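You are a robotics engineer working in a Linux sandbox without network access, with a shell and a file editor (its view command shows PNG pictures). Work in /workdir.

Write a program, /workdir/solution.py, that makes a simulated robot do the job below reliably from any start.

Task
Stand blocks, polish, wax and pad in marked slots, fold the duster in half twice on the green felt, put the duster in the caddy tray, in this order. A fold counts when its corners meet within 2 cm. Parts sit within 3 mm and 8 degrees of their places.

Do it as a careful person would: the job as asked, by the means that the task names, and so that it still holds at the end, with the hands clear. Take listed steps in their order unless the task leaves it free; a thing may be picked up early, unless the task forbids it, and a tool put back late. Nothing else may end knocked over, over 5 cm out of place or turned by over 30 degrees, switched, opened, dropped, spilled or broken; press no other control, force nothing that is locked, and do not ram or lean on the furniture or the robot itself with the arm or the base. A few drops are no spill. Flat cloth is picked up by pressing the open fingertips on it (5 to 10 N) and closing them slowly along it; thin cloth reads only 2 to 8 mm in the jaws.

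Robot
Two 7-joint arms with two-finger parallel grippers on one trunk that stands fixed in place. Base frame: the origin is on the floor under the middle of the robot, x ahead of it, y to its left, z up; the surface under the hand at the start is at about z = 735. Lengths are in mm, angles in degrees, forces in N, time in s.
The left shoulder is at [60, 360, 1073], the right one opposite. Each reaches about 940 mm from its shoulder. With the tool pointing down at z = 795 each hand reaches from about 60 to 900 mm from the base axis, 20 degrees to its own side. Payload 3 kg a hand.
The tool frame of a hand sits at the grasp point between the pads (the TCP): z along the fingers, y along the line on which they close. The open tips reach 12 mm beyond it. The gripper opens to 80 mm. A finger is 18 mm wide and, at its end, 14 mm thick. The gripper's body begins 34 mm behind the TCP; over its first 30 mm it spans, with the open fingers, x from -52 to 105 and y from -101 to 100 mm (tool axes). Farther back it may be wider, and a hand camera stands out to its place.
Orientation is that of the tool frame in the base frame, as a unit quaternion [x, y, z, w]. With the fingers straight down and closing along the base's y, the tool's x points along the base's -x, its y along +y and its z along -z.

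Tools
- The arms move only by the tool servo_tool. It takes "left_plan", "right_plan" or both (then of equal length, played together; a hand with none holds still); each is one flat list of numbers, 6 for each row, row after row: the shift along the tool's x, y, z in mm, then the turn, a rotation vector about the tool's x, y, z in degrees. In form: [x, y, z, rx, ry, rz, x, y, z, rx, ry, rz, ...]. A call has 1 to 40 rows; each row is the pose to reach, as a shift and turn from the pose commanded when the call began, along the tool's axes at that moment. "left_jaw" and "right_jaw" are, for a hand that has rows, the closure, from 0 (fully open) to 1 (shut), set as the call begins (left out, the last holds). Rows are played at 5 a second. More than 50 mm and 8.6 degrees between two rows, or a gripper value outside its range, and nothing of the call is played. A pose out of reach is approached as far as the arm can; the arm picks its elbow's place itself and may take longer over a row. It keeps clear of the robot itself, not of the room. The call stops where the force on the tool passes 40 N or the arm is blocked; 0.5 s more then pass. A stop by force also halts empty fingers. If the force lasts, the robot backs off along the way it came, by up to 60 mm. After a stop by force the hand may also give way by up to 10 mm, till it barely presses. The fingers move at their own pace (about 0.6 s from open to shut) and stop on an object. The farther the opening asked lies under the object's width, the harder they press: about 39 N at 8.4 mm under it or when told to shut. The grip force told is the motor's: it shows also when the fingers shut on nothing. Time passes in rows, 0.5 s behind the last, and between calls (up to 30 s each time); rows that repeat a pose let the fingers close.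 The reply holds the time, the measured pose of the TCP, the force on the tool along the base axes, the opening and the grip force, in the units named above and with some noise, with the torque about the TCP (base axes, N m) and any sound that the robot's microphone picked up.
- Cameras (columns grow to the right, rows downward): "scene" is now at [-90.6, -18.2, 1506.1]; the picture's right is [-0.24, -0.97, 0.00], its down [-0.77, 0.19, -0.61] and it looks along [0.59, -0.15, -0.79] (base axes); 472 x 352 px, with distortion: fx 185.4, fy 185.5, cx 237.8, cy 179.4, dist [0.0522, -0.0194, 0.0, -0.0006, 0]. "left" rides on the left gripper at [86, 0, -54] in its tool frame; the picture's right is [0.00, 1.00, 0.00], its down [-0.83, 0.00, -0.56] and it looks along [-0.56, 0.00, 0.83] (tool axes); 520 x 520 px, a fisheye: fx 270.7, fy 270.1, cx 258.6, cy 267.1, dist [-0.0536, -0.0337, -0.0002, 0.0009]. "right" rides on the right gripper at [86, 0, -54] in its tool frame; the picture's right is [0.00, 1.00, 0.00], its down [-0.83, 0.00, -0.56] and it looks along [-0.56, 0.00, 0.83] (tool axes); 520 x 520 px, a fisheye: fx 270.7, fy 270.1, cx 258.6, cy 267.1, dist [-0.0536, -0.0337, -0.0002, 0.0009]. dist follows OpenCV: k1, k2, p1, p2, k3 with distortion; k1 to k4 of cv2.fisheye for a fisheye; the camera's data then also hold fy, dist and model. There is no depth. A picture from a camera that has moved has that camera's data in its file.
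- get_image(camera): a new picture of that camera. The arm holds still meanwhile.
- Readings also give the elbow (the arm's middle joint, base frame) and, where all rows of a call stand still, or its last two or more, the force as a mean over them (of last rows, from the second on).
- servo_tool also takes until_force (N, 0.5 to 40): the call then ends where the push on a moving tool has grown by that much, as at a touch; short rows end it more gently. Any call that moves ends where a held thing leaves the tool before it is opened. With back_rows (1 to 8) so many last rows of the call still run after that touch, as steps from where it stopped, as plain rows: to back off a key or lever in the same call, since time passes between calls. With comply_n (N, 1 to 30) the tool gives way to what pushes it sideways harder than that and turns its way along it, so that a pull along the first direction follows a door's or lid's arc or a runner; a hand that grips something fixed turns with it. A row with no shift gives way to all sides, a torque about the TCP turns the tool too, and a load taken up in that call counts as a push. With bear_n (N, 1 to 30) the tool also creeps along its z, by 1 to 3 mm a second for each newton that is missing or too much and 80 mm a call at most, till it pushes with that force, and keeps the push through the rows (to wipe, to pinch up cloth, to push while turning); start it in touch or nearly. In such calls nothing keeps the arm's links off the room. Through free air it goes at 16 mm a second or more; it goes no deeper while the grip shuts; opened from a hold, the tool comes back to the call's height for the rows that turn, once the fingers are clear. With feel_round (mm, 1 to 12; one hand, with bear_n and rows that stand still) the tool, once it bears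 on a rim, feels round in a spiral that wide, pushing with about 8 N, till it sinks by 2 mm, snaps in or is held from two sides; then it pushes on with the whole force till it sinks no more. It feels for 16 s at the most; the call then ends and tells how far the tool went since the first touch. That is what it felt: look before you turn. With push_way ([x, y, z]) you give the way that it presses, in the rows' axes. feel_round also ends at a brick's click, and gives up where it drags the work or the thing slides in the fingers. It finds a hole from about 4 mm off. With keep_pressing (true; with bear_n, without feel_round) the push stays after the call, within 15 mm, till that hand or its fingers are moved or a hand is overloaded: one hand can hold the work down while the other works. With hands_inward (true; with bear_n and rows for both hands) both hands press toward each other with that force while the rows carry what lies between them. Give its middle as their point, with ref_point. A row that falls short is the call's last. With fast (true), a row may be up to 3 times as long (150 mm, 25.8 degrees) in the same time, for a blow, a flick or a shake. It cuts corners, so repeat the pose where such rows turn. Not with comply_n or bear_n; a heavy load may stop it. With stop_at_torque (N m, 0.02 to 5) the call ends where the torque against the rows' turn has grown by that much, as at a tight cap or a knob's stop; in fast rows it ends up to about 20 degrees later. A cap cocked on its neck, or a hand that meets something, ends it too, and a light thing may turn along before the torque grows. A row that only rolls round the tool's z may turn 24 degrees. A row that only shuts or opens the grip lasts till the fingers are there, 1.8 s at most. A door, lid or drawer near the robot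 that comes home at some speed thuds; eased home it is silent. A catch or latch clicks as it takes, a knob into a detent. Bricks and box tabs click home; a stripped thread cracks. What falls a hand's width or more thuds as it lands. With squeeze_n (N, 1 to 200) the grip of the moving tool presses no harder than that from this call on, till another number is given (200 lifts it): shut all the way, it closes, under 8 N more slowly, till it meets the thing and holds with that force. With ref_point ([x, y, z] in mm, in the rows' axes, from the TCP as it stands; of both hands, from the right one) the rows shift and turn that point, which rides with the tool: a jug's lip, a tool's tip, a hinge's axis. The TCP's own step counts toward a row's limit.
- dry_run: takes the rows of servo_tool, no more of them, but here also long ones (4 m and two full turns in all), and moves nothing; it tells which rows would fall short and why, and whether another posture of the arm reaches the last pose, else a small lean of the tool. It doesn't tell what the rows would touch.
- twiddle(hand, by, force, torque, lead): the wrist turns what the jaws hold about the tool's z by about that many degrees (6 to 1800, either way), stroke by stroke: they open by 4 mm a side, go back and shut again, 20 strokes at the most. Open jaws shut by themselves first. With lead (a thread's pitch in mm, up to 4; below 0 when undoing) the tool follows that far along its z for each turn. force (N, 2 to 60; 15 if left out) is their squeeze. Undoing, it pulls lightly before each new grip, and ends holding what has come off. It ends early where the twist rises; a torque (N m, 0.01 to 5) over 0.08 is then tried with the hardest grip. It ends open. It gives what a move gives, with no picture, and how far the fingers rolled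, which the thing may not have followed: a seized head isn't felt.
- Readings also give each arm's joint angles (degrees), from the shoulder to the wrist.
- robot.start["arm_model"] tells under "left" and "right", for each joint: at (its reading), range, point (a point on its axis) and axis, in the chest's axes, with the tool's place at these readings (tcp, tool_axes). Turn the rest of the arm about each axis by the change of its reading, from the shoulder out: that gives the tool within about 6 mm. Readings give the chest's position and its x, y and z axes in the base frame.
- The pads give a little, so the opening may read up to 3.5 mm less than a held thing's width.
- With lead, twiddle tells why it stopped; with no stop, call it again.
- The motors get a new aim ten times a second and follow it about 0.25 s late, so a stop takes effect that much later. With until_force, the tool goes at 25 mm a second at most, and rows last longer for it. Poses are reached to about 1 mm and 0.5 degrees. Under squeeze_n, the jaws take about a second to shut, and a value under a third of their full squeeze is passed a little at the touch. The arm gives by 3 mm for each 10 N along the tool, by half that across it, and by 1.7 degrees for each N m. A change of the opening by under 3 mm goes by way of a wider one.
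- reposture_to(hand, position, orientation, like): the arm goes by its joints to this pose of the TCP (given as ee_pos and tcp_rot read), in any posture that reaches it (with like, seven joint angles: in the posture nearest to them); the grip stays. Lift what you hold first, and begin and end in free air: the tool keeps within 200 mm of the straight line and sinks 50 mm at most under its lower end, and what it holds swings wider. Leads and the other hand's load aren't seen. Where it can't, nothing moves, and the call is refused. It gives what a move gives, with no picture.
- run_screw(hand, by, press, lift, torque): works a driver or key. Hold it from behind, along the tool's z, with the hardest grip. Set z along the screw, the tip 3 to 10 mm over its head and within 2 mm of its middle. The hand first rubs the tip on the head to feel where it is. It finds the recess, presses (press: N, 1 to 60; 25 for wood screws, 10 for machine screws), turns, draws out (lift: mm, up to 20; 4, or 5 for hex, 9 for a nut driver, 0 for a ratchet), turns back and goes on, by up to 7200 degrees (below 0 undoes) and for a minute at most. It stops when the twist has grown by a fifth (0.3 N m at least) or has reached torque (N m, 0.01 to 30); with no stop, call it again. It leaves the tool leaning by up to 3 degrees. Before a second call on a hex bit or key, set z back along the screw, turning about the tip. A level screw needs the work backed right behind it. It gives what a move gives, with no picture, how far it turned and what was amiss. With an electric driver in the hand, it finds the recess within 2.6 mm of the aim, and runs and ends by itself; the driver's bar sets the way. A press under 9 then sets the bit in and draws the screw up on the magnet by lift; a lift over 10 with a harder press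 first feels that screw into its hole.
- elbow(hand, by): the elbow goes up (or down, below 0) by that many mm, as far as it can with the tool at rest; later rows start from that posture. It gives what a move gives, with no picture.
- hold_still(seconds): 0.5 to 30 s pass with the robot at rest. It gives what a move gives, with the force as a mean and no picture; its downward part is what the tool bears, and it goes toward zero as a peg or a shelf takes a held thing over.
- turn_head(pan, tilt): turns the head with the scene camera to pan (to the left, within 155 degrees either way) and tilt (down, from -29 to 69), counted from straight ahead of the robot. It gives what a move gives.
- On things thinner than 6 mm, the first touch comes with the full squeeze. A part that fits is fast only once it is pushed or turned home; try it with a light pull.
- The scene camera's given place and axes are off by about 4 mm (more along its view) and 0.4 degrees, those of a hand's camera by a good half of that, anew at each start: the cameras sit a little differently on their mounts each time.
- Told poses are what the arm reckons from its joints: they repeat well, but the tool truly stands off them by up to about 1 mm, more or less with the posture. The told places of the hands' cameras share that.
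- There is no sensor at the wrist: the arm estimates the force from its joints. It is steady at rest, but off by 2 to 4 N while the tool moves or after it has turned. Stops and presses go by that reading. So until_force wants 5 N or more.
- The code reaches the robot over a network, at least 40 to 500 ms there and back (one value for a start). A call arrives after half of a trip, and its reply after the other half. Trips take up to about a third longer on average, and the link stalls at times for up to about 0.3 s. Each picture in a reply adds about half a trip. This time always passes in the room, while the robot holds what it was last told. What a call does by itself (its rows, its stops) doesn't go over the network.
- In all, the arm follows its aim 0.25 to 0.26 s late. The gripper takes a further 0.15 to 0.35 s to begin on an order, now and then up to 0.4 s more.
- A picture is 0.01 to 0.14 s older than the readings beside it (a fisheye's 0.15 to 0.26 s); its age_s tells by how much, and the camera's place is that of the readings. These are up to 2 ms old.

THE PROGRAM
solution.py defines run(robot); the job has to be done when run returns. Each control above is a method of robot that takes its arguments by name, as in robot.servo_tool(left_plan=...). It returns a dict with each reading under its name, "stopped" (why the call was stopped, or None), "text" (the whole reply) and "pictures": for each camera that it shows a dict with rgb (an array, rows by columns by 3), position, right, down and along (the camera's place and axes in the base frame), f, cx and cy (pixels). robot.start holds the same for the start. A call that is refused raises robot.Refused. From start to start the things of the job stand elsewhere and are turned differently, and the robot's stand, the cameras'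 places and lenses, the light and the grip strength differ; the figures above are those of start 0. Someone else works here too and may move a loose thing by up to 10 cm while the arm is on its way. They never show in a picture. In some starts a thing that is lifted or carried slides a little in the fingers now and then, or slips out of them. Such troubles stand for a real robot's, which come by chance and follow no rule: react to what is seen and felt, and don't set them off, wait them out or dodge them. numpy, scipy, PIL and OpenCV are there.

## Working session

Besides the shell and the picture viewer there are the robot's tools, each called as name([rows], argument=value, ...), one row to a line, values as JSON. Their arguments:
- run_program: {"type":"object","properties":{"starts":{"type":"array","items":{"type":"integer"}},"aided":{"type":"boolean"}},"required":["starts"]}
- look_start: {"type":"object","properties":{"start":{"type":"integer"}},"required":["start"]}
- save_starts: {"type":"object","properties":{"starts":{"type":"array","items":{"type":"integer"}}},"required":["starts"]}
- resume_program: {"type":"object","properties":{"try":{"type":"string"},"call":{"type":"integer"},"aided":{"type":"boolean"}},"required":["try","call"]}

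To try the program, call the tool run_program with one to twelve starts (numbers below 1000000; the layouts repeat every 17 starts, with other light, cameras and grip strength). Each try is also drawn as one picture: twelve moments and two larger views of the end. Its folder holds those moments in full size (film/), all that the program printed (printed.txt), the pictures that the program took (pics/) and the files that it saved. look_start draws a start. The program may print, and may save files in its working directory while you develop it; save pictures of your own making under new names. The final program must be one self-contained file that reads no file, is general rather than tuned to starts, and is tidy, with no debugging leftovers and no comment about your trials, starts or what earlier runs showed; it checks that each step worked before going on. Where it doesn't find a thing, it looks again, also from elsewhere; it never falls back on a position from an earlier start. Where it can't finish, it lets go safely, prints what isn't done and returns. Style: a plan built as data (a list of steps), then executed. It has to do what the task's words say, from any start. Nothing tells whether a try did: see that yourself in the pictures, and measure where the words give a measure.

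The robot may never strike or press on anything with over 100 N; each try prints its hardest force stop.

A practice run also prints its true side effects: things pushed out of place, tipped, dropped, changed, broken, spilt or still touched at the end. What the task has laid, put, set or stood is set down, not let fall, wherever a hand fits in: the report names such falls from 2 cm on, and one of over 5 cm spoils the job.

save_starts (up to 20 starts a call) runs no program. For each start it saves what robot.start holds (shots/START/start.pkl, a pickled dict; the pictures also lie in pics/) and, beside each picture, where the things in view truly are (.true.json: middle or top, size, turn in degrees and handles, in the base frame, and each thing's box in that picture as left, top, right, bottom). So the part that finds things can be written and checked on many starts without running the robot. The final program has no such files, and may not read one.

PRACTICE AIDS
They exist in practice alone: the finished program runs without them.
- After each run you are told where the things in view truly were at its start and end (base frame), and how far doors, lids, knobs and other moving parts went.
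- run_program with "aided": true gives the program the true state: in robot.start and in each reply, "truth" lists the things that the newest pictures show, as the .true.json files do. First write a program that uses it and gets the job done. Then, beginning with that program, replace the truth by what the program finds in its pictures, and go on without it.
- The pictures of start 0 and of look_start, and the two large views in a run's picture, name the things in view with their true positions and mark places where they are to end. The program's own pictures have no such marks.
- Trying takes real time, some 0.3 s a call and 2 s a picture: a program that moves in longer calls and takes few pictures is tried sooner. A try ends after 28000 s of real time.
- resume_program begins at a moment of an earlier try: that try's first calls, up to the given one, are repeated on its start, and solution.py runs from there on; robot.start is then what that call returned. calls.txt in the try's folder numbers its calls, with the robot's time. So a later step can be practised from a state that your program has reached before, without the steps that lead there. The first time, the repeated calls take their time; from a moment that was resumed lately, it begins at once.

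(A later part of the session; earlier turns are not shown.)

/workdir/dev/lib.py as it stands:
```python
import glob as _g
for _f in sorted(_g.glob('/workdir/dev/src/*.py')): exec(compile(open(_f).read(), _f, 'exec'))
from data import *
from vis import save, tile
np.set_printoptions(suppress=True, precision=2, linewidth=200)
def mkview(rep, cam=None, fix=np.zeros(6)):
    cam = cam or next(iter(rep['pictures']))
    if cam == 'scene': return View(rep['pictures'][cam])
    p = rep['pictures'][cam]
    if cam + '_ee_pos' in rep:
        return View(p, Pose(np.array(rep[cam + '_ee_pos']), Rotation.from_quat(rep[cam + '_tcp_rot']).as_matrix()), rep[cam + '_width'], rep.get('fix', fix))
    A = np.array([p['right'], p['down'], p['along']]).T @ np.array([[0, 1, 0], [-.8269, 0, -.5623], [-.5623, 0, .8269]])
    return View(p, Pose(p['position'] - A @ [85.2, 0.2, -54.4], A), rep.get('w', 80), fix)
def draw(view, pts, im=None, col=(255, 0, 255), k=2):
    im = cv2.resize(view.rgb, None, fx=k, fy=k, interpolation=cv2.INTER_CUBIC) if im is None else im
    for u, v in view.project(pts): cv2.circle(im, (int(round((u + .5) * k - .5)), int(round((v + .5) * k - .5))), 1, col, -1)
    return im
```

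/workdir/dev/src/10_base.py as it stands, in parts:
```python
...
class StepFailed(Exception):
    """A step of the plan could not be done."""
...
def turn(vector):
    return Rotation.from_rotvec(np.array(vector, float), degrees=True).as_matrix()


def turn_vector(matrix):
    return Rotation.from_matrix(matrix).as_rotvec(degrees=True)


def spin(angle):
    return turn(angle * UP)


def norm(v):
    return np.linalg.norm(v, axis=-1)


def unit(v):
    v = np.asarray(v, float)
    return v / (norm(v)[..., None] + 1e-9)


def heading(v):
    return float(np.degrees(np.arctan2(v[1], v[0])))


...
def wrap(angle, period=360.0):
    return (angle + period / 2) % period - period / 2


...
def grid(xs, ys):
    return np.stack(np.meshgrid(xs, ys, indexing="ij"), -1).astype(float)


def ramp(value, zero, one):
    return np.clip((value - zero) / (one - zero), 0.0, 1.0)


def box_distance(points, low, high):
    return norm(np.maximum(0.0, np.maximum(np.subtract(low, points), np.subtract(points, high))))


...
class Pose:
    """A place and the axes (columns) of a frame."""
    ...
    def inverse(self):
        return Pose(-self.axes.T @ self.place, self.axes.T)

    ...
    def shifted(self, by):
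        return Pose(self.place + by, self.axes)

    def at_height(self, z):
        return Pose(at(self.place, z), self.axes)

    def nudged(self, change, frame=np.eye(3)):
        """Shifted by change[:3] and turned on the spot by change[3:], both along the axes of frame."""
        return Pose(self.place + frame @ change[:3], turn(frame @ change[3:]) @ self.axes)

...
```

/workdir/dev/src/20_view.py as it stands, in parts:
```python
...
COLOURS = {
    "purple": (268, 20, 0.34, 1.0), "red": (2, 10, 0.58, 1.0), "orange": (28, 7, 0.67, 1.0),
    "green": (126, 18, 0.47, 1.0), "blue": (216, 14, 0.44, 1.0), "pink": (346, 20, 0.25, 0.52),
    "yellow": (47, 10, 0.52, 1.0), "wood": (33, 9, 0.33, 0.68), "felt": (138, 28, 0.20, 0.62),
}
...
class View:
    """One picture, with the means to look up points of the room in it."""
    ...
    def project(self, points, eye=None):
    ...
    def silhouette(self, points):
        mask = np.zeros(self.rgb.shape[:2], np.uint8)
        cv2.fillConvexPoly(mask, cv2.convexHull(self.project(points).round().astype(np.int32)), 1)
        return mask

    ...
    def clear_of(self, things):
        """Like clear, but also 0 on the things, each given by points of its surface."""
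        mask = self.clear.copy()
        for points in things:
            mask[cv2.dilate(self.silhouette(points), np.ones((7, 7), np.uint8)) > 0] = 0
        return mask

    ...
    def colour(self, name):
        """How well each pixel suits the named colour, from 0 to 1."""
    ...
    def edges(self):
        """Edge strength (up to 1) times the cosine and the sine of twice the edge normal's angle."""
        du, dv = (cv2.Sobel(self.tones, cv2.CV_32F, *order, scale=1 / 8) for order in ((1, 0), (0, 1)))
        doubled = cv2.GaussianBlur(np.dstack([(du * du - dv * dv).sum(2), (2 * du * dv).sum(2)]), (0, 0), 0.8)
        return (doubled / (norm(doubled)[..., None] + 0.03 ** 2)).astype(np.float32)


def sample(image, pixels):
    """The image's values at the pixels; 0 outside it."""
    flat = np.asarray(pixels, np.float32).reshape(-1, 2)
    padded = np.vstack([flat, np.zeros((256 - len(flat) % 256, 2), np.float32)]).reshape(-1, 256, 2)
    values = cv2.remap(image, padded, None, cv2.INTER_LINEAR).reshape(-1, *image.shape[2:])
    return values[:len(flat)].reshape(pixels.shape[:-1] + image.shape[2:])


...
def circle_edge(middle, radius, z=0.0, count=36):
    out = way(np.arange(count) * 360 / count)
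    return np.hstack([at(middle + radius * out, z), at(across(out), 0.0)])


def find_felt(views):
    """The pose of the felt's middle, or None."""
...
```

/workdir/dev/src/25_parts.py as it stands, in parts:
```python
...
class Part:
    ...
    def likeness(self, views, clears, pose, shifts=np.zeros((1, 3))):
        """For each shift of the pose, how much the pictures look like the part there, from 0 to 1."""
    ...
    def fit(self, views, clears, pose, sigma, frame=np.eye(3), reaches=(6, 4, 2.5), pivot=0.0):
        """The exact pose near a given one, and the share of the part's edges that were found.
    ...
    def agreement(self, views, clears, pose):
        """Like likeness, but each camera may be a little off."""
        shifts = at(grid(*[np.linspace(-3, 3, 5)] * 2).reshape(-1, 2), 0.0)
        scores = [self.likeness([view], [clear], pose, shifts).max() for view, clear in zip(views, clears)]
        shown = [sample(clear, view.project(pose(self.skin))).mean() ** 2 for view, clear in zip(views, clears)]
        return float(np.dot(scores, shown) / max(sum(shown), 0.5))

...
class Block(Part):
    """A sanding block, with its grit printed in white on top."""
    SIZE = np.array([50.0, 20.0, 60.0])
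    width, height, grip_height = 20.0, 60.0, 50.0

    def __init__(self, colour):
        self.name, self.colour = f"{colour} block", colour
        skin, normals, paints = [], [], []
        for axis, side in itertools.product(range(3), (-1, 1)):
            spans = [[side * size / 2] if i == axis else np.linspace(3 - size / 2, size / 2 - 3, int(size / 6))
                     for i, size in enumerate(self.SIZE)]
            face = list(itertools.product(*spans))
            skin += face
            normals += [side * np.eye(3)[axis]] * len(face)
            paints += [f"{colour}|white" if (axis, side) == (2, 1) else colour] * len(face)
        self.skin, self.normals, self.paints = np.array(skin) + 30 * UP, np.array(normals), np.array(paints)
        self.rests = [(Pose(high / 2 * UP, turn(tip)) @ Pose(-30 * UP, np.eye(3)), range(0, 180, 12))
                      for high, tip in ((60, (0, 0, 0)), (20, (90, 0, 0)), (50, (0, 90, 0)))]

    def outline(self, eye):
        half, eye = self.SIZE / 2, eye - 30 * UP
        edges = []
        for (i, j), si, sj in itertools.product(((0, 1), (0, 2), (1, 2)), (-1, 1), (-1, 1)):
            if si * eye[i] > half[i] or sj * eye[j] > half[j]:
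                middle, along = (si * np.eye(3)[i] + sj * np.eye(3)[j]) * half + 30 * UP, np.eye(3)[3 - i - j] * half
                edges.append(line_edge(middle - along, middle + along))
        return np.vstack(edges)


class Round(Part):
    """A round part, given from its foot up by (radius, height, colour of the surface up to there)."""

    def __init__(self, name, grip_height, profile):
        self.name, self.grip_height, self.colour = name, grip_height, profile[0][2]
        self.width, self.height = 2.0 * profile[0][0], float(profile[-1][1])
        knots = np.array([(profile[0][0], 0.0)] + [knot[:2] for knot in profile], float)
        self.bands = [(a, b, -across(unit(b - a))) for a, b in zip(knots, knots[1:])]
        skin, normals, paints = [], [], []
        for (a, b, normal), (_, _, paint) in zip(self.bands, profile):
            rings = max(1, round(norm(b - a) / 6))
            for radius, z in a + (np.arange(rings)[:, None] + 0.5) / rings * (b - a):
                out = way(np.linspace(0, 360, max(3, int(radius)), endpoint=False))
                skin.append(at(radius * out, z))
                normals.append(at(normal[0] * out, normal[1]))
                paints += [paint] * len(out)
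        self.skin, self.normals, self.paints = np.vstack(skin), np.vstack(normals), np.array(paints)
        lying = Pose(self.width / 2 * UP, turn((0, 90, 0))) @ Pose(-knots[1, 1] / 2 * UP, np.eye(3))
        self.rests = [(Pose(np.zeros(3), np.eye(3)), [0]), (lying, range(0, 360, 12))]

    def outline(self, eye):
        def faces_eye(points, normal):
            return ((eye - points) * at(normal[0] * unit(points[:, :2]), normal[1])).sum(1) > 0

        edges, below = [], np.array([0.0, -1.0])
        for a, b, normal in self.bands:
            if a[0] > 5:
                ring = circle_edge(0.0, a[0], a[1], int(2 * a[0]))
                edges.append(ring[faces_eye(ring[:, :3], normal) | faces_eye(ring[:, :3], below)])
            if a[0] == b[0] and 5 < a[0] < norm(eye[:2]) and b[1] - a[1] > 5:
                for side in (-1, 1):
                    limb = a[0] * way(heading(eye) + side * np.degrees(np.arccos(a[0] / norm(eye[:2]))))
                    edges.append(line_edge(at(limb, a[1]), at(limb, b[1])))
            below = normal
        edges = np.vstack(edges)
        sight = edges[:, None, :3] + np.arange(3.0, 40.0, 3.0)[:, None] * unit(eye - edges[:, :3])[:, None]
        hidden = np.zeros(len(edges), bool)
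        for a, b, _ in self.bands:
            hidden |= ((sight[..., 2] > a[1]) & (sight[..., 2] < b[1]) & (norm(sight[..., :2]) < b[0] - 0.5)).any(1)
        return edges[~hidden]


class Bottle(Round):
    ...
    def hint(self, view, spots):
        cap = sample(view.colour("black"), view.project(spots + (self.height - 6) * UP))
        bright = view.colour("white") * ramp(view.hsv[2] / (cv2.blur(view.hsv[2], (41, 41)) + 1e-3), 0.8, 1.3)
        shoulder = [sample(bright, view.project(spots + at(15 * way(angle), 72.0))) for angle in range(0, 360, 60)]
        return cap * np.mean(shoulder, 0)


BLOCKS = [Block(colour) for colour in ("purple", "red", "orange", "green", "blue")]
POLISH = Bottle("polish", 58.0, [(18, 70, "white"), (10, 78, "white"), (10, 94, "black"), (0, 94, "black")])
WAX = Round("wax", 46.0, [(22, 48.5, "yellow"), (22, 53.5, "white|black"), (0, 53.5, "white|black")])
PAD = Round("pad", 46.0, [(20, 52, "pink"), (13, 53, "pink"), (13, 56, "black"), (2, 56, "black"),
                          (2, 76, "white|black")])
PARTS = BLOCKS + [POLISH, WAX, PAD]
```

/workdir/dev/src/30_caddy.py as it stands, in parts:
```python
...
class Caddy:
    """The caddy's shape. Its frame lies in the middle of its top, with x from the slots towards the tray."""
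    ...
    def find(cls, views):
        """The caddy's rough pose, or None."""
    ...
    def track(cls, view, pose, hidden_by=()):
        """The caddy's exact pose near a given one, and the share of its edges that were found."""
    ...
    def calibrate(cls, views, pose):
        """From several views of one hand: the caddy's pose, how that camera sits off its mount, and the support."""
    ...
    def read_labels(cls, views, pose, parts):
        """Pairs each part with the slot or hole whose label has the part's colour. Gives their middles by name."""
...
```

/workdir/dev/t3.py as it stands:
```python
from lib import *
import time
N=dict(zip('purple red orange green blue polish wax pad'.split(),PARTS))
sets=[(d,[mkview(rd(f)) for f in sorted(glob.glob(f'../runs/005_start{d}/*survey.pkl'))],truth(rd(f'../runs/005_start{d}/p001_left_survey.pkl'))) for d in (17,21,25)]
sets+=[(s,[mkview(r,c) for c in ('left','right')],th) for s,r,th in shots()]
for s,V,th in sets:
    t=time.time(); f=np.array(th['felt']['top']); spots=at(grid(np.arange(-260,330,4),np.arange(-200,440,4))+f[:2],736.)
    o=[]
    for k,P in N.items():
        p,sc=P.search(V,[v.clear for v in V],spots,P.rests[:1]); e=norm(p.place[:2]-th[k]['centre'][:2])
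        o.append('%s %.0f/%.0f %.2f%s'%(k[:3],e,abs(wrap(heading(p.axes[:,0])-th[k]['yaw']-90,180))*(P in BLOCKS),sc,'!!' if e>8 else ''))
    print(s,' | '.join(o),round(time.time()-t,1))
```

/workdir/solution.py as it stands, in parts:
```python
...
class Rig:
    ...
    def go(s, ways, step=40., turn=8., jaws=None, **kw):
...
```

```bash
cd /workdir/dev; python3 - <<'EOF'
f='src/25_parts.py'; s=open(f).read()
s=s.replace('f"{colour}|white" if','f"printed {colour}" if')
s=s.replace("half, eye = self.SIZE / 2, eye - 30 * UP","half, eye = self.SIZE / 2 - self.BEVEL, eye - 30 * UP").replace('''    width, height, grip_height = 20.0, 60.0, 50.0''','''    BEVEL = 0.4
    width, height, grip_height = 20.0, 60.0, 48.0''')
s=s.replace('def __init__(self, name, grip_height, profile):','def __init__(self, name, grip_height, bevel, profile):').replace('self.name, self.grip_height, self.colour = name, grip_height, profile[0][2]','self.name, self.grip_height, self.bevel, self.colour = name, grip_height, bevel, profile[0][2]')
s=s.replace('''                ring = circle_edge(0.0, a[0], a[1], int(2 * a[0]))''','''                bevel = self.bevel if a[1] == 0 else 0.0
                ring = circle_edge(0.0, a[0] - bevel, a[1] + bevel, int(2 * a[0]))''')
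s=s.replace('''        sight = edges[:, None, :3] + np.arange(3.0, 40.0, 3.0)''','''        sight = edges[:, None, :3] + np.arange(4.0, 40.0, 3.0)''').replace('b[0] - 0.5)','b[0] - 1.0)')
s=s.replace('"polish", 58.0,','"polish", 64.0, 0.0,').replace('WAX = Round("wax", 46.0,','WAX = Tin("wax", 44.0, 0.6,').replace('"pad", 46.0,','"pad", 46.0, 0.45,').replace('''"black"),
                          (2, 76''','''"black"),
                                (2, 76''')
s=s.replace('''BLOCKS = [''','''class Tin(Round):
    """A yellow tin, told from the duster by its metal lid."""

    def hint(self, view, spots):
        def yellow(points):
            return sample(view.colour("yellow"), view.project(points))

        towards = at(unit((view.eye.place - spots)[..., :2]), 0.0)
        lid = np.max([yellow(spots + at(14 * way(angle), self.height)) for angle in range(0, 360, 60)], 0)
        return (1 - lid) * np.mean([yellow(spots + 22 * towards + z * UP) for z in (10, 25, 40)], 0)


BLOCKS = [''')
open(f,'w').write(s)
f='src/20_view.py'; s=open(f).read()
s=s.replace('''            else:
                shade =''','''            elif name.startswith("printed "):
                middle, spread = COLOURS[name.split()[1]][:2]
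                tinted = ramp(abs(wrap(hue - middle)), spread + 6, spread) * ramp(saturation, 0.08, 0.2)
                suits = np.maximum(tinted, 0.6 * self.colour("white"))
            else:
                shade =''')
open(f,'w').write(s)
EOF
python3 t3.py | head -8
cat > src/40_arms.py <<'EOF'
# ---------------------------------------------------------------- the arms

HANDS = ("left", "right")
SIDE = {"left": 1.0, "right": -1.0}
OTHER = {"left": "right", "right": "left"}
SHOULDER = {hand: np.array([60.0, 360.0 * SIDE[hand], 1073.0]) for hand in HANDS}
CAMERA = np.array([86.0, 0.0, -54.0])
FINGERS_DOWN = np.diag([-1.0, 1.0, -1.0])
TIP = 12.5
FULLY_OPEN = 80.0
TRAVEL_Z = TABLE_Z + 135.0


def tool_pose(place, yaw=0.0, pitch=0.0):
    """Fingers down, the camera looking towards yaw; pitch swings the fingertips that way."""
    return Pose(np.array(place, float), spin(yaw) @ FINGERS_DOWN @ turn((0.0, pitch, 0.0)))


def camera_pose(eye, yaw=0.0, pitch=0.0):
    """The tool's pose that brings its camera to eye."""
    return tool_pose(eye, yaw, pitch) @ Pose(-CAMERA, np.eye(3))


def easy_yaw(hand, place):
    """The yaw in the middle of the wrist's range."""
    return heading(place - SHOULDER[hand]) - 45.0 * SIDE[hand]


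def yaw_of(hand, pose):
    """The tool's yaw, counted the way round that the wrist can go."""
    easy = easy_yaw(hand, pose.place)
    return easy + wrap(heading(pose.axes[:, 1]) - 90.0 - easy)


def stretch(hand, pose):
    """How far the wrist is from the shoulder."""
    flange = pose((0.0, 0.0, -207.0)) - SHOULDER[hand]
    return norm(flange - 88.0 * unit(flange - (flange @ pose.axes[:, 2]) * pose.axes[:, 2]))


def in_reach(hand, pose):
    return stretch(hand, pose) < 692.0 and abs(yaw_of(hand, pose) - easy_yaw(hand, pose.place)) < 152.0


def hand_clearance(pose, opening, points):
    """The least distance between the points and a hand at the pose."""
    half = opening / 2
    boxes = [((-9.5, -half - 14, -34), (9.5, half + 14, TIP)), ((-11, -half - 20, -34), (11, half + 20, -5)),
             ((-12, -half - 27, -34), (12, half + 27, -12)), ((-23, -102, -110), (23, 102, -34)),
             ((-53, -20, -110), (0, 20, -41)), ((0, -20, -90), (92, 20, -46)), ((0, -20, -90), (108, 20, -58)),
             ((-50, -95, -250), (50, 95, -105))]
    local = pose.inverse(points)
    return min(box_distance(local, *box).min(initial=100.0) for box in boxes)


def line(start, end, step=40.0, twist=8.0):
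    """Poses from just after start to end, at most step and twist apart."""
    count = max(norm(end.place - start.place) / step, norm(turn_vector(start.axes.T @ end.axes)) / twist, 1)
    return [start.towards(end, share) for share in np.linspace(0, 1, int(np.ceil(count)) + 1)[1:]]


def swing(hand, start, end, step=40.0):
    """Like line, but turning the way round that the wrist can go."""
    first, last = yaw_of(hand, start), yaw_of(hand, end)
    unturned = Pose(end.place, spin(first - last) @ end.axes)
    lean = norm(turn_vector(start.axes.T @ unturned.axes))
    count = int(np.ceil(max(norm(end.place - start.place) / step, (abs(last - first) + lean) / 8.2, 1)))
    return [start.towards(unturned, share).nudged(np.r_[np.zeros(5), (last - first) * share])
            for share in np.linspace(0, 1, count + 1)[1:]]


class Arms:
    """Moves the hands by poses in the base frame and keeps the latest readings."""
    ROWS = 40

    def __init__(self, robot):
        self.robot = robot
        self.readings = dict(robot.start)
        self.mount_error = {hand: np.zeros(6) for hand in HANDS}

    def pose(self, hand):
        return Pose(np.array(self.readings[f"{hand}_ee_pos"], float),
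                    Rotation.from_quat(self.readings[f"{hand}_tcp_rot"]).as_matrix())

    def opening(self, hand):
        return float(self.readings[f"{hand}_width"])

    def view(self, camera, reply):
        picture = reply["pictures"][camera]
        if camera not in HANDS:
            return View(picture)
        return View(picture, self.pose(camera), self.opening(camera), self.mount_error[camera])

    def look(self, camera):
        return self.view(camera, self.robot.get_image(camera=camera))

    def servo(self, **order):
        """One call of the servo. Gives why it stopped early, or None."""
        reply = self.robot.servo_tool(**order)
        self.readings.update(reply)
        return reply["stopped"]

    def follow(self, paths, opening=None, **options):
        """Plays a list of poses for each given hand, all in the same time. Gives why it stopped early, or None."""
        count = max(map(len, paths.values()))
        paths = {hand: self.spread([self.pose(hand), *path], count) for hand, path in paths.items()}
        for first in range(0, count, self.ROWS):
            order = dict(options)
            for hand, path in paths.items():
                rows = [path[first].inverse @ pose for pose in path[first + 1:first + 1 + self.ROWS]]
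                order[f"{hand}_plan"] = [float(n) for row in rows for n in (*row.place, *turn_vector(row.axes))]
                if opening is not None:
                    order[f"{hand}_jaw"] = float(np.clip(1 - opening / FULLY_OPEN, 0.0, 1.0))
            stopped = self.servo(**order)
            if stopped:
                return stopped
        return None

    @staticmethod
    def spread(path, count):
        """The same path in count steps."""
        marks = np.linspace(0, len(path) - 1, count + 1)[:-1]
        return [path[int(mark)].towards(path[int(mark) + 1], mark % 1) for mark in marks] + path[-1:]

    def move(self, goals, step=40.0, opening=None, **options):
        """Moves each given hand straight to its goal and lets it come to rest."""
        paths = {hand: swing(hand, self.pose(hand), goal, step) for hand, goal in goals.items()}
        count = max(map(len, paths.values()))
        return self.follow({hand: self.spread([self.pose(hand), *path], count)[1:] + path[-1:]
                            for hand, path in paths.items()}, opening, **options)

    def travel(self, goals, opening=None):
        """Takes empty hands to their goals, first rising clear of everything on the table."""
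        low = {hand: self.pose(hand).at_height(TRAVEL_Z) for hand in goals if self.pose(hand).place[2] < TRAVEL_Z - 5}
        if low:
            self.move(low)
        for _ in range(2):
            self.move(goals, 45.0, opening)
            short = [hand for hand, goal in goals.items() if not self.is_at(hand, goal)]
            if not short:
                return True
            for hand in short:
                self.unwind(hand)
        return False

    def is_at(self, hand, goal):
        off = goal.inverse @ self.pose(hand)
        return norm(off.place) < 8.0 and norm(turn_vector(off.axes)) < 3.0

    def touch(self, hand, goal, force=7.0, step=5.0):
        """Moves slowly towards the goal; tells whether the hand met something on the way."""
        return bool(self.follow({hand: line(self.pose(hand), goal, step)}, until_force=force))

    def grip(self, hands, opening, rows=1, **options):
        return self.follow({hand: [self.pose(hand)] * rows for hand in hands}, opening, **options)

    def trim(self, hand, goal):
        """Brings the hand to the goal as nearly as its joints allow."""
        for _ in range(5):
            self.move({hand: goal}, 10.0)
            off = self.pose(hand).place - goal.place
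            if norm(off[:2]) < 0.3 and abs(off[2]) < 1.0:
                return

    def unwind(self, hand):
        """Brings an empty arm back into its plain posture, elbow up, high over the table."""
        self.move({hand: self.pose(hand).at_height(max(self.pose(hand).place[2], TABLE_Z + 270))})
        goal = tool_pose(at(SHOULDER[hand] + (400, 0, 0), TABLE_Z + 290))
        try:
            self.readings.update(self.robot.reposture_to(
                hand=hand, position=goal.place.tolist(), like=[0, -15, 0, 140, 0, 55, 0],
                orientation=Rotation.from_matrix(goal.axes).as_quat().tolist()))
        except self.robot.Refused as refusal:
            print(f"The {hand} arm keeps its posture: {refusal}")

    def is_wound_up(self, hand):
        return abs(self.readings[f"{hand}_joint angles"][2]) > 75.0

    def park(self, *hands):
        """Takes hands to their own sides, out of each other's way and clear of the work."""
        goals = {hand: tool_pose((420.0, 540.0 * SIDE[hand], TABLE_Z + 270)) for hand in hands}
        away = {hand: goal for hand, goal in goals.items() if not self.is_at(hand, goal)}
        if away:
            self.travel(away)

    def make_room_for(self, hand):
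        if self.pose(OTHER[hand]).place[1] * SIDE[hand] > (-250.0 if hand == "left" else -500.0):
            self.park(OTHER[hand])
        if self.is_wound_up(hand):
            self.unwind(hand)
EOF
cat > src/50_bench.py <<'EOF'
# ---------------------------------------------------------------- what is where

FOUND = 0.25  # the likeness from which a part counts as seen


class Bench:
    """Where the felt, the caddy and the parts are, as last seen."""

    def __init__(self, arms):
        self.arms = arms
        self.felt = self.caddy = None
        self.slots = {}
        self.poses = {}
        self.duster = np.zeros((0, 3))

    def find_furniture(self):
        """Finds the felt and the caddy, and measures the right camera's mounting against the caddy."""
        arms = self.arms
        views = [arms.view(camera, arms.robot.start) for camera in arms.robot.start["pictures"]]
        for x, y in ((None, None), (330, 330), (480, 200), (380, 520)):
            if x:
                arms.travel({hand: camera_pose((x, y * SIDE[hand], TABLE_Z + 430), 0, 15) for hand in HANDS})
                views = [arms.look(camera) for camera in ("scene", *HANDS)]
            self.felt, self.caddy = find_felt(views), Caddy.find(views)
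            if self.felt and self.caddy and self.measure_caddy():
                return
        raise StepFailed("the felt and the caddy were not both found")

    def measure_caddy(self):
        arms = self.arms
        arms.make_room_for("right")
        views = [self.view_from("right", self.caddy, eye, yaw, pitch) for eye, yaw, pitch in
                 (((-130, 0, 190), 0, 20), ((-80, 70, 160), -70, 0), ((-80, -70, 160), 80, 0))]
        pose, mount_error, support = Caddy.calibrate(views, Caddy.find(views) or self.caddy)
        if support < 0.6:
            return False
        self.caddy, arms.mount_error["right"] = pose, mount_error
        self.slots = Caddy.read_labels(views, pose, PARTS)
        return True

    def view_from(self, hand, frame, eye, yaw=0.0, pitch=15.0):
        """A picture from a place given in a frame on the table."""
        self.arms.travel({hand: frame @ camera_pose(eye, yaw, pitch)}, FULLY_OPEN)
        return self.arms.look(hand)

    def ground(self, points):
        """The points, brought to the height of what lies under them: table, felt, caddy or tray."""
        on_felt, on_caddy = (frame.inverse(at(points, 0.0))[..., :2] for frame in (self.felt, self.caddy))
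        return at(points, np.select(
            [(abs(on_caddy - Caddy.TRAY[:2]) < Caddy.TRAY_SIZE / 2).all(-1), (abs(on_caddy) < Caddy.SIZE / 2).all(-1),
             (abs(on_felt) < FELT_SIDE / 2).all(-1)], [Caddy.TOP_Z + Caddy.TRAY[2], Caddy.TOP_Z, FELT_Z], TABLE_Z))

    def spots(self, middle, half_x, half_y):
        return self.ground(middle[:2] + grid(np.arange(-half_x, half_x, 4), np.arange(-half_y, half_y, 4)))

    def seat(self, part):
        """The pose of the part when it stands in its slot."""
        return self.caddy @ Pose(at(self.slots[part.name], -Caddy.SLOT_DEPTH), np.eye(3))

    def is_seated(self, part):
        pose = self.poses.get(part)
        return bool(pose) and pose.tilt < 6 and norm(pose.place - self.seat(part).place) < 5.0

    def clouds(self, but=None):
        return {part: pose(part.skin) for part, pose in self.poses.items() if part is not but}

    def clear_for(self, view, part, place):
        """Where the picture isn't taken up by other parts that are nearer than the place."""
        far = norm((place - view.eye.place)[:2])
        return view.clear_of(cloud for cloud in self.clouds(but=part).values()
                             if norm((cloud.mean(0) - view.eye.place)[:2]) < far and norm(cloud.mean(0) - place) < 150)

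    def survey(self, wanted=PARTS):
        """Looks over the table for all loose parts, from further places while a wanted one isn't seen."""
        rounds = [[("left", (-150, 290, 290)), ("left", (20, 220, 290)), ("right", (-90, 40, 280))],
                  [("right", (-110, -300, 290)), ("right", (10, -130, 260))],
                  [("right", (40, 100, 210)), ("left", (-180, 170, 210)), ("left", (-30, 360, 210))]]
        missing = [part for part in PARTS if not self.is_seated(part)]
        spots, views = self.spots(self.felt.place, 360, 520), []
        for part in missing:
            self.poses.pop(part, None)
        for stations in rounds:
            for hand, eye in stations:
                self.arms.make_room_for(hand)
                views.append(self.view_from(hand, self.felt, eye))
            for rests, part in itertools.product((1, None), missing):
                if part not in self.poses:
                    self.search(part, views, spots, rests)
            if all(part in self.poses for part in wanted):
                break
        self.duster = duster_cloud(views, spots, self.clouds().values())

    def search(self, part, views, spots, rests=None):
        """Looks for a part in the pictures and notes its pose. With rests=1, only for one clearly upright."""
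        pose, score = part.search(views, [view.clear for view in views], spots, part.rests[:rests])
        clears = [self.clear_for(view, part, pose.place) for view in views]
        score = max(score, part.agreement(views, clears, pose))
        crowded = any(norm((cloud - pose(part.skin).mean(0))).min() < 8 for cloud in self.clouds(but=part).values())
        if score > FOUND * (1.5 if rests else 1.0) and not crowded:
            self.poses[part] = pose

    def recheck(self, part, view):
        """Corrects a loose part's pose from a close picture, or forgets it if the part is not about there."""
        pose = self.poses.pop(part)
        clears = [self.clear_for(view, part, pose.place)]
        pose, _ = part.fit([view], clears, pose, (5, 5, 0, 0, 0, 6), reaches=(12, 8, 5, 3))
        pose, support = part.fit([view], clears, pose, (2, 2, 0.5, 1, 1, 2), reaches=(4, 2.5))
        if support > 0.5 and part.agreement([view], clears, pose) > FOUND:
            self.poses[part] = pose
        else:
            self.search(part, [view], self.spots(pose.place, 130, 130))

    def recheck_around(self, target, view):
        """Rechecks a part and those of its loose neighbours that the picture shows well."""
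        middle = self.poses[target].place
        for part, pose in list(self.poses.items()):
            near = norm(pose.place - middle) < 130 and not self.is_seated(part)
            if part is target or near and sample(self.clear_for(view, part, pose.place),
                                                 view.project(pose(part.skin))).mean() > 0.9:
                self.recheck(part, view)

    def track_caddy(self, view, held=()):
        """Corrects the caddy's pose, and that of the parts in it, from a picture. Tells whether it was seen."""
        seated = [part for part in PARTS if self.is_seated(part)]
        hidden_by = [cloud[cloud[:, 2] > Caddy.TOP_Z - 4] for part, cloud in self.clouds().items() if part in seated]
        pose, support = Caddy.track(view, self.caddy, [*hidden_by, *held])
        if support < 0.6:
            pose, support = Caddy.track(view, Caddy.find([view]) or self.caddy, held)
            support *= 1 + 0.07 * len(seated)
        if support < 0.6:
            return False
        self.caddy = pose
        self.poses.update({part: self.seat(part) for part in seated})
        return True

    def check_seated(self, part, view):
        """Looks whether the part stands at the bottom of its slot, and notes it if so."""
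        self.poses[part] = self.seat(part)
        self.track_caddy(view)
        seat = self.poses.pop(part)
        sunk = view.silhouette(seat(part.skin[part.skin[:, 2] > Caddy.SLOT_DEPTH + 3]))
        clears = [self.clear_for(view, part, seat.place) * cv2.dilate(sunk, np.ones((9, 9), np.uint8))]
        pose, _ = part.fit([view], clears, seat, (1, 1, 3, 1, 1, 1))
        if norm(pose.place - seat.place) < 4.0 and part.agreement([view], clears, pose) > FOUND:
            self.poses[part] = seat


def duster_cloud(views, spots, parts):
    """Points of the duster: where all pictures that see a point show yellow, away from the parts."""
    points = at(spots[::2, ::2].reshape(-1, 3), TABLE_Z + 12)
    for view in views:
        pixels = view.project(points)
        points = points[sample(view.colour("yellow"), pixels) + 0.5 > sample(view.clear, pixels)]
    points = points[sum(sample(view.clear, view.project(points)) for view in views) > 1.5]
    for cloud in parts:
        points = points[norm((points - cloud.mean(0))[:, :2]) > 28]
    return np.vstack([points, points + 25 * UP])
EOF
cat > src/55_stand.py <<'EOF'
# ---------------------------------------------------------------- standing the parts in the caddy

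@dataclass
class Grasp:
    hand: str
    hold: Pose      # the tool in the part's frame
    width: float
    final: bool     # whether the part can go into its slot held like this

    @property
    def opening(self):
        return self.width + 14.0


class Stander:
    """Stands parts in their slots. Only the right hand reaches those; other grasps bring a part to the felt first."""

    def __init__(self, arms, bench):
        self.arms, self.bench = arms, bench

    def stand(self, part):
        bench = self.bench
        for _ in range(9):
            if not bench.is_seated(part) and any(other not in bench.poses for other in PARTS):
                bench.survey()
            if bench.is_seated(part):
                return
            if part not in bench.poses:
                self.look_into_slot(part)
                if part not in bench.poses:
                    raise StepFailed(f"the {part.name} is nowhere to be seen")
                continue
            target, grasp = self.next_move(part)
            if self.pick(target, grasp):
                if target is part and grasp.final:
                    self.insert(part, grasp)
                else:
                    self.set_aside(target, grasp)
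        if not bench.is_seated(part):
            raise StepFailed(f"the {part.name} would not go into its slot")

    def next_move(self, part):
        """The part and a grasp for it or, where it is hemmed in, a neighbour to take out of the way."""
        bench = self.bench
        distance = {other: norm(pose.place - bench.poses[part].place) for other, pose in bench.poses.items()}
        for target in sorted(distance, key=distance.get):
            if distance[target] < 140 and not bench.is_seated(target):
                grasp = self.best_grasp(target)
                if grasp:
                    return target, grasp
        raise StepFailed(f"no hand can get at the {part.name}")

    @staticmethod
    def holds(part, pose):
        """Ways to hold the part: the tool's pose, the width between the jaws and whether it suits the slot."""
        if pose.tilt < 20:
            place = pose(part.grip_height * UP)
            if isinstance(part, Round):
                return [(tool_pose(place, yaw), part.width, True) for yaw in range(0, 360, 10)]
            yaw = heading(pose.axes[:, 0])
            return [(tool_pose(place, yaw + 90 * i), part.SIZE[1 - i % 2], i % 2 == 0) for i in range(4)]
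        place = pose(0.72 * part.grip_height * UP + 7 * UP)
        width = part.width if isinstance(part, Round) or abs(pose.axes[2, 0]) > 0.7 else part.SIZE[0]
        lowest = place[2] - (part.width / 2 if width == part.width else 10.0) + 17.0
        return [(tool_pose(at(place, max(place[2], lowest)), heading(pose.axes[:, 2]), -46.0), width, False)]

    def best_grasp(self, part):
        bench, pose = self.bench, self.bench.poses[part]
        others = np.vstack([np.zeros((0, 3)), *bench.clouds(but=part).values()])
        rated = []
        for hand, (tool, width, suits_slot) in itertools.product(HANDS, self.holds(part, pose)):
            grasp = Grasp(hand, pose.inverse @ tool, width, suits_slot and hand == "right")
            if in_reach(hand, tool) and in_reach(hand, tool.at_height(TRAVEL_Z)):
                room = hand_clearance(tool, grasp.opening, others)
                if room > 3.0:
                    twist = abs(yaw_of(hand, tool) - (90.0 if isinstance(part, Round) and hand == "right" else 0.0))
                    soft_room = hand_clearance(tool, grasp.opening, bench.duster)
                    rated.append((min(room, 14) + 0.5 * min(soft_room, 12) + 9 * grasp.final - 0.012 * twist, grasp))
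        return max(rated, key=lambda pair: pair[0])[1] if rated else None

    def pick(self, part, grasp):
        """Looks at the part from close above, then takes it. Tells whether the hand holds it."""
        arms, bench, hand = self.arms, self.bench, grasp.hand
        arms.make_room_for(hand)
        planned = bench.poses[part] @ grasp.hold
        if not arms.travel({hand: planned.at_height(TRAVEL_Z)}, grasp.opening):
            return False
        known = set(bench.poses)
        bench.recheck_around(part, arms.look(hand))
        if set(bench.poses) != known:
            return False
        tool = min((hold[0] for hold in self.holds(part, bench.poses[part])),
                   key=lambda pose: norm(turn_vector(pose.axes.T @ planned.axes)))
        others = np.vstack([np.zeros((0, 3)), *bench.clouds(but=part).values()])
        if (norm(tool.place - planned.place) > 12 or norm(turn_vector(tool.axes.T @ planned.axes)) > 15
                or hand_clearance(tool, grasp.opening, others) < 2.0):
            return False
        above = tool.at_height(bench.poses[part](part.skin)[:, 2].max() + TIP + 12)
        arms.move({hand: tool.at_height(TRAVEL_Z - 5)})
        if not arms.touch(hand, above, 8.0) and not arms.touch(hand, tool, 8.0):
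            arms.grip([hand], 0.0)
            if abs(arms.opening(hand) - grasp.width + 1) < 3.5:
                grasp.hold = bench.poses.pop(part).inverse @ arms.pose(hand)
                return True
            arms.grip([hand], max(grasp.opening, arms.opening(hand) + 10))
        arms.move({hand: arms.pose(hand).at_height(TRAVEL_Z)})
        del bench.poses[part]
        return False

    def is_holding(self, grasp):
        return abs(self.arms.opening(grasp.hand) - grasp.width + 1) < 5.0

    def carry(self, grasp, goal):
        """Takes the held part over the goal (a pose of the tool), no higher than it must. Tells if it's still held."""
        arms, bench, hand = self.arms, self.bench, grasp.hand
        start, hang = arms.pose(hand), grasp.hold.place[2] + 22.0
        path = [start, *swing(hand, start, goal, 25.0)]
        heights = []
        for pose in path:
            tops = [bench.ground(pose.place[:2] + 60 * way(np.arange(0, 360, 45)))[:, 2].max()]
            for cloud in (*bench.clouds().values(), bench.duster + 30 * UP):
                tops.append(cloud[norm((cloud - pose.place)[:, :2]) < 125, 2].max(initial=0.0))
            heights.append(max(tops) + hang)
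        heights[-1] = max(heights[-1], goal.place[2])
        rows = np.arange(len(path))
        path = [pose.at_height((heights - 15.0 * abs(rows - i)).max()) for i, pose in enumerate(path)]
        stopped = arms.follow({hand: line(start, path[0], 20.0) + path[1:] + path[-1:]})
        if stopped and self.is_holding(grasp):
            arms.move({hand: arms.pose(hand).at_height(max(heights))}, 20.0)
            arms.move({hand: goal.at_height(max(heights))}, 25.0)
        return self.is_holding(grasp)

    def measure_hold(self, part, grasp, view, height_sigma=0.7):
        """Corrects, from a picture, how the part sits in the jaws. Tells whether it was seen there."""
        def fitted(guess, sigma):
            pose, support = part.fit([view], [view.clear], guess, sigma, view.tool.axes, pivot=grasp.hold.place[2])
            return support * part.likeness([view], [view.clear], pose)[0], support, pose

        expected = view.tool @ grasp.hold.inverse
        fits = [fitted(expected, (2, 1, height_sigma, 1, 3, 1.5))]
        if fits[0][1] < 0.75:
            shifts = at(grid(np.arange(-20, 21, 2), np.arange(-8, 25, 2)).reshape(-1, 2), 0.0)[:, (0, 2, 1)]
            shifts = shifts @ view.tool.axes.T
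            leaning = [view.tool @ Pose(np.zeros(3), turn((0, lean, 0))) @ grasp.hold.inverse
                       for lean in range(-24, 25, 4)]
            scores = np.array([part.likeness([view], [view.clear], pose, shifts) for pose in leaning])
            for i in np.argsort(-scores.max(1))[:3]:
                merit, support, pose = fitted(leaning[i].shifted(shifts[scores[i].argmax()]), (3, 1, 3, 1, 4, 1.5))
                fits.append((0.9 * merit, support, pose))
        merit, _, pose = max(fits, key=lambda fit: fit[0])
        if merit > 0.15:
            grasp.hold = pose.inverse @ view.tool
        return merit > 0.15

    def tool_for(self, part, grasp, goal, yaw):
        """The tool's pose that brings the held part to the goal, with the part turned so as to come nearest to yaw."""
        off = wrap(yaw + 90.0 - heading((goal @ grasp.hold).axes[:, 1]))
        twist = off if isinstance(part, Round) else 180.0 * round(off / 180.0)
        return goal @ Pose(np.zeros(3), spin(twist)) @ grasp.hold

    def over_slot(self, part, grasp, gap):
        """The tool's pose at which the part's foot is that far over the rim of its slot."""
        yaw = heading(self.bench.caddy.axes[:, 0]) + (90.0 if isinstance(part, Round) else 0.0)
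        return self.tool_for(part, grasp, self.bench.seat(part), yaw).shifted((Caddy.SLOT_DEPTH + gap) * UP)

    def sight(self, part, grasp):
        """Measures the held part and the caddy in one picture. Tells whether both were seen."""
        view = self.arms.look(grasp.hand)
        return (self.measure_hold(part, grasp, view)
                and self.bench.track_caddy(view, [(view.tool @ grasp.hold.inverse)(part.skin)]))

    def insert(self, part, grasp):
        """Stands the held part in its slot or, failing that, on the felt."""
        arms, hand = self.arms, grasp.hand
        if not self.carry(grasp, self.over_slot(part, grasp, 25.0)):
            return
        seated = False
        if self.sight(part, grasp) or self.sight_from_higher(part, grasp):
            arms.move({hand: self.over_slot(part, grasp, 0.0).at_height(arms.pose(hand).place[2])})
            seated = any(self.is_holding(grasp) and self.try_slot(part, grasp, feel)
                         for feel in (False, False, False, True, True))
        if seated:
            arms.grip([hand], grasp.width + 8.0)
            arms.move({hand: arms.pose(hand).at_height(TRAVEL_Z + 10)}, 20.0)
            self.bench.check_seated(part, arms.look(hand))
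        elif self.is_holding(grasp):
            self.set_aside(part, grasp)
        else:
            self.look_into_slot(part)

    def sight_from_higher(self, part, grasp):
        self.arms.move({grasp.hand: self.arms.pose(grasp.hand).at_height(TABLE_Z + 270)}, 25.0)
        return self.sight(part, grasp)

    def try_slot(self, part, grasp, feel):
        """Lines the part up by sight and lowers it. Tells whether it reached the bottom of the slot."""
        arms, hand = self.arms, grasp.hand

        def depth():
            return self.over_slot(part, grasp, 0.0).place[2] - arms.pose(hand).place[2]

        def lower(force):
            arms.touch(hand, arms.pose(hand).shifted((depth() - Caddy.SLOT_DEPTH - 4.0) * UP), force, 3.0)

        arms.move({hand: self.over_slot(part, grasp, 9.0)}, 15.0)
        if not self.is_holding(grasp) or not self.sight(part, grasp):
            return False
        arms.trim(hand, self.over_slot(part, grasp, 2.5))
        lower(8.0)
        if feel and depth() < 4.0:
            arms.grip([hand], None, rows=5, bear_n=6.0, feel_round=3.0)
        for force in (10.0, 14.0):
            if 2.0 < depth() < Caddy.SLOT_DEPTH - 2.5:
                lower(force)
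        return depth() > Caddy.SLOT_DEPTH - 2.5

    def look_into_slot(self, part):
        self.arms.make_room_for("right")
        slot = self.bench.seat(part)
        self.bench.check_seated(part, self.bench.view_from("right", slot, (-50, 0, 220), 0.0, 10.0))

    def set_aside(self, part, grasp):
        """Stands the held part on a free spot of the felt, where the right hand can take it."""
        arms, bench, hand = self.arms, self.bench, grasp.hand
        others = np.vstack([bench.duster, *bench.clouds().values(), bench.caddy.place])
        rated = []
        for spot in bench.felt(at(grid(np.arange(-120, 121, 30), np.arange(-90, 121, 30)).reshape(-1, 2), 0.0)):
            room = norm((others - spot)[:, :2]).min()
            for yaw in range(-180, 180, 30):
                tool = Pose(spot, spin(yaw)) @ grasp.hold
                if in_reach(hand, tool) and 300 < stretch(hand, tool) < 660:
                    effort = abs(yaw_of(hand, tool) - yaw_of(hand, arms.pose(hand))) + norm(spot - arms.pose(hand).place)
                    merit = min(room, 110) + 4 * min(hand_clearance(tool, grasp.opening, others), 25) - 0.05 * effort
                    rated.append((merit, Pose(spot, spin(yaw))))
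        goal = max(rated, key=lambda pair: pair[0])[1]
        if not self.carry(grasp, goal @ grasp.hold):
            return
        self.measure_hold(part, grasp, arms.look(hand))
        tool = goal @ grasp.hold
        arms.move({hand: tool.shifted(12 * UP)}, 20.0)
        arms.touch(hand, tool.shifted(-6 * UP), 6.0, 3.0)
        held = self.is_holding(grasp)
        arms.grip([hand], grasp.opening)
        arms.move({hand: arms.pose(hand).at_height(TRAVEL_Z)}, 20.0)
        if held:
            bench.poses[part] = goal
EOF
cat > dbg.py <<'EOF'

# ---- development only
import pickle as _pk, time as _tm, sys as _sys
np.set_printoptions(suppress=True, precision=1, linewidth=200)
_T0 = _tm.time(); _S = dict(n=0, calls=0, truth={}, arms=None)
def _log(*a):
    print('[%d %.0fs w%.0f]' % (_S['calls'], _S['arms'].readings['time'] if _S['arms'] else 0, _tm.time() - _T0), *a, file=_LOG); _LOG.flush()
_LOG = open('log.txt', 'w')
def _note(rep):
    _S['calls'] += 1
    for t in rep.get('truth') or []: _S['truth'][t['name']] = t
def _look(self, camera):
    rep = self.robot.get_image(camera=camera); _note(rep); _S['arms'] = self
    who = _sys._getframe(1).f_code.co_name
    d = {k: v for k, v in self.readings.items() if k not in ('pictures', 'arm_model', 'text')}; d.update(rep)
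    if camera in HANDS: d['fix'] = self.mount_error[camera]
    _pk.dump(d, open('p%03d_%s_%s.pkl' % (_S['calls'], camera, who.strip('<>')), 'wb'))
    return self.view(camera, rep)
Arms.look = _look
def _servo(self, **order):
    rep = self.robot.servo_tool(**order); _note(rep); _S['arms'] = self
    self.readings.update(rep)
    extra = [l for l in rep['text'].split('\n') if any(w in l for w in ('sound', 'heard', 'short', 'felt', 'slid', 'left the'))]
    if rep['stopped'] or extra:
        hs = [h for h in HANDS if h + '_plan' in order]
        _log('   stop:', (rep['stopped'] or '').split('; the commanded')[0].replace('the force on the tool changed by as much as was asked', 'touch'), [e[:200] for e in extra], *[(self.pose(h).place, self.opening(h)) for h in hs])
    return rep['stopped']
Arms.servo = _servo
def _fmt(v):
    if isinstance(v, Part): return v.name
    if isinstance(v, Pose): return 'P(%s %s)' % (v.place, turn_vector(v.axes))
    if isinstance(v, Grasp): i = v.hold.inverse; return 'G(%s w%.0f %s foot %s up %s)' % (v.hand, v.width, v.final, i.place, np.degrees(i.axes[:2, 2]))
    if isinstance(v, View): return 'V'
    if isinstance(v, (tuple, list)): return '(' + ', '.join(map(_fmt, v[:8])) + ')'
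    if isinstance(v, dict): return '{' + ', '.join('%s: %s' % (_fmt(a), _fmt(b)) for a, b in v.items()) + '}'
    if isinstance(v, np.ndarray): return str(v).replace('\n', '') if v.size < 14 else 'arr'
    if isinstance(v, float): return '%.2f' % v
    return str(v)[:200]
def _tr(part):
    t = next((t for n, t in _S['truth'].items() if part.name.split()[0] in n.split() and 'foot_top_z' in t), None)
    return t and 'TRUE %s yaw %s tilt %s' % (t['centre'], t['yaw'], t['tilt'])
def _trace(cls, name, after=None):
    f = getattr(cls, name)
    def g(self, *a, **k):
        r = f(self, *a, **k)
        if name == 'unwind': _S['calls'] += 1
        _log(name, _fmt(a), '->', _fmt(r), after(self, *a) if after else '')
        return r
    setattr(cls, name, g)
_pp = lambda s, p, *a: '%s %s' % (_fmt(s.poses.get(p)), _tr(p))
_trace(Arms, 'unwind', lambda s, h: s.readings[h + '_joint angles'])
_trace(Bench, 'measure_caddy', lambda s: _fmt((s.felt, s.caddy, s.arms.mount_error['right'])))
for _n in ('search', 'recheck', 'check_seated'): _trace(Bench, _n, _pp)
_trace(Bench, 'survey')
_trace(Bench, 'track_caddy', lambda s, *a: _fmt(s.caddy))
for _n in ('pick', 'measure_hold', 'try_slot', 'set_aside', 'stand'): _trace(Stander, _n, lambda s, p, *a: _tr(p))
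_trace(Stander, 'carry')
EOF
cat > x_parts.py <<'EOF'
def run(robot):
    arms = Arms(robot); bench = Bench(arms); st = Stander(arms, bench)
    bench.find_furniture()
    try:
        for p in PARTS: st.stand(p)
    except StepFailed as e: print(e)
    arms.make_room_for('right'); arms.park(*HANDS)
    for h in HANDS: arms.grip([h], 80)
    print('calls', _S['calls'])
EOF
cat > mk.sh <<'EOF'
#!/bin/bash
# mk.sh [extra files]: builds ../solution.py from src/ plus development extras
cd /workdir/dev; python3 - "$@" <<'PY'
import glob, sys
s = '\n\n\n'.join(open(f).read().strip('\n') for f in sorted(glob.glob('src/*.py')) + sys.argv[1:]) + '\n'
compile(s, 'solution.py', 'exec'); open('../solution.py', 'w').write(s); print(s.count('\n'), 'lines')
PY
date
EOF
chmod +x mk.sh; ./mk.sh dbg.py x_parts.py
```

```text
17 pur 2/0 0.65 | red 3/1 0.64 | ora 2/0 0.64 | gre 3/1 0.54 | blu 3/1 0.58 | pol 5/0 0.57 | wax 402/0 0.11!! | pad 4/0 0.65 1.9
21 pur 1/1 0.70 | red 1/2 0.62 | ora 1/1 0.66 | gre 2/0 0.47 | blu 1/1 0.68 | pol 1/0 0.60 | wax 223/0 0.12!! | pad 2/0 0.73 1.7
25 pur 3/0 0.63 | red 3/3 0.51 | ora 3/1 0.60 | gre 1/1 0.63 | blu 3/0 0.64 | pol 3/0 0.56 | wax 244/0 0.10!! | pad 3/0 0.69 1.8
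0 pur 2/1 0.65 | red 2/3 0.67 | ora 2/1 0.62 | gre 2/5 0.50 | blu 1/0 0.71 | pol 456/0 0.31!! | wax 398/0 0.13!! | pad 2/0 0.73 1.3
1 pur 2/1 0.67 | red 2/1 0.58 | ora 5/3 0.45 | gre 3/3 0.44 | blu 3/0 0.66 | pol 2/0 0.63 | wax 229/0 0.08!! | pad 2/0 0.48 1.7
2 pur 5/0 0.69 | red 3/3 0.52 | ora 4/1 0.64 | gre 2/1 0.61 | blu 2/2 0.56 | pol 2/0 0.55 | wax 413/0 0.17!! | pad 4/0 0.66 1.3
3 pur 5/0 0.63 | red 50/64 0.11!! | ora 6/1 0.73 | gre 6/1 0.61 | blu 31/10 0.07!! | pol 4/0 0.73 | wax 272/0 0.12!! | pad 5/0 0.72 1.5
4 pur 2/0 0.62 | red 2/4 0.51 | ora 3/0 0.55 | gre 379/28 0.05!! | blu 1/1 0.56 | pol 18/0 0.17!! | wax 145/0 0.11!! | pad 2/0 0.62 1.5
1318 lines
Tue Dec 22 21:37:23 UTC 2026
```

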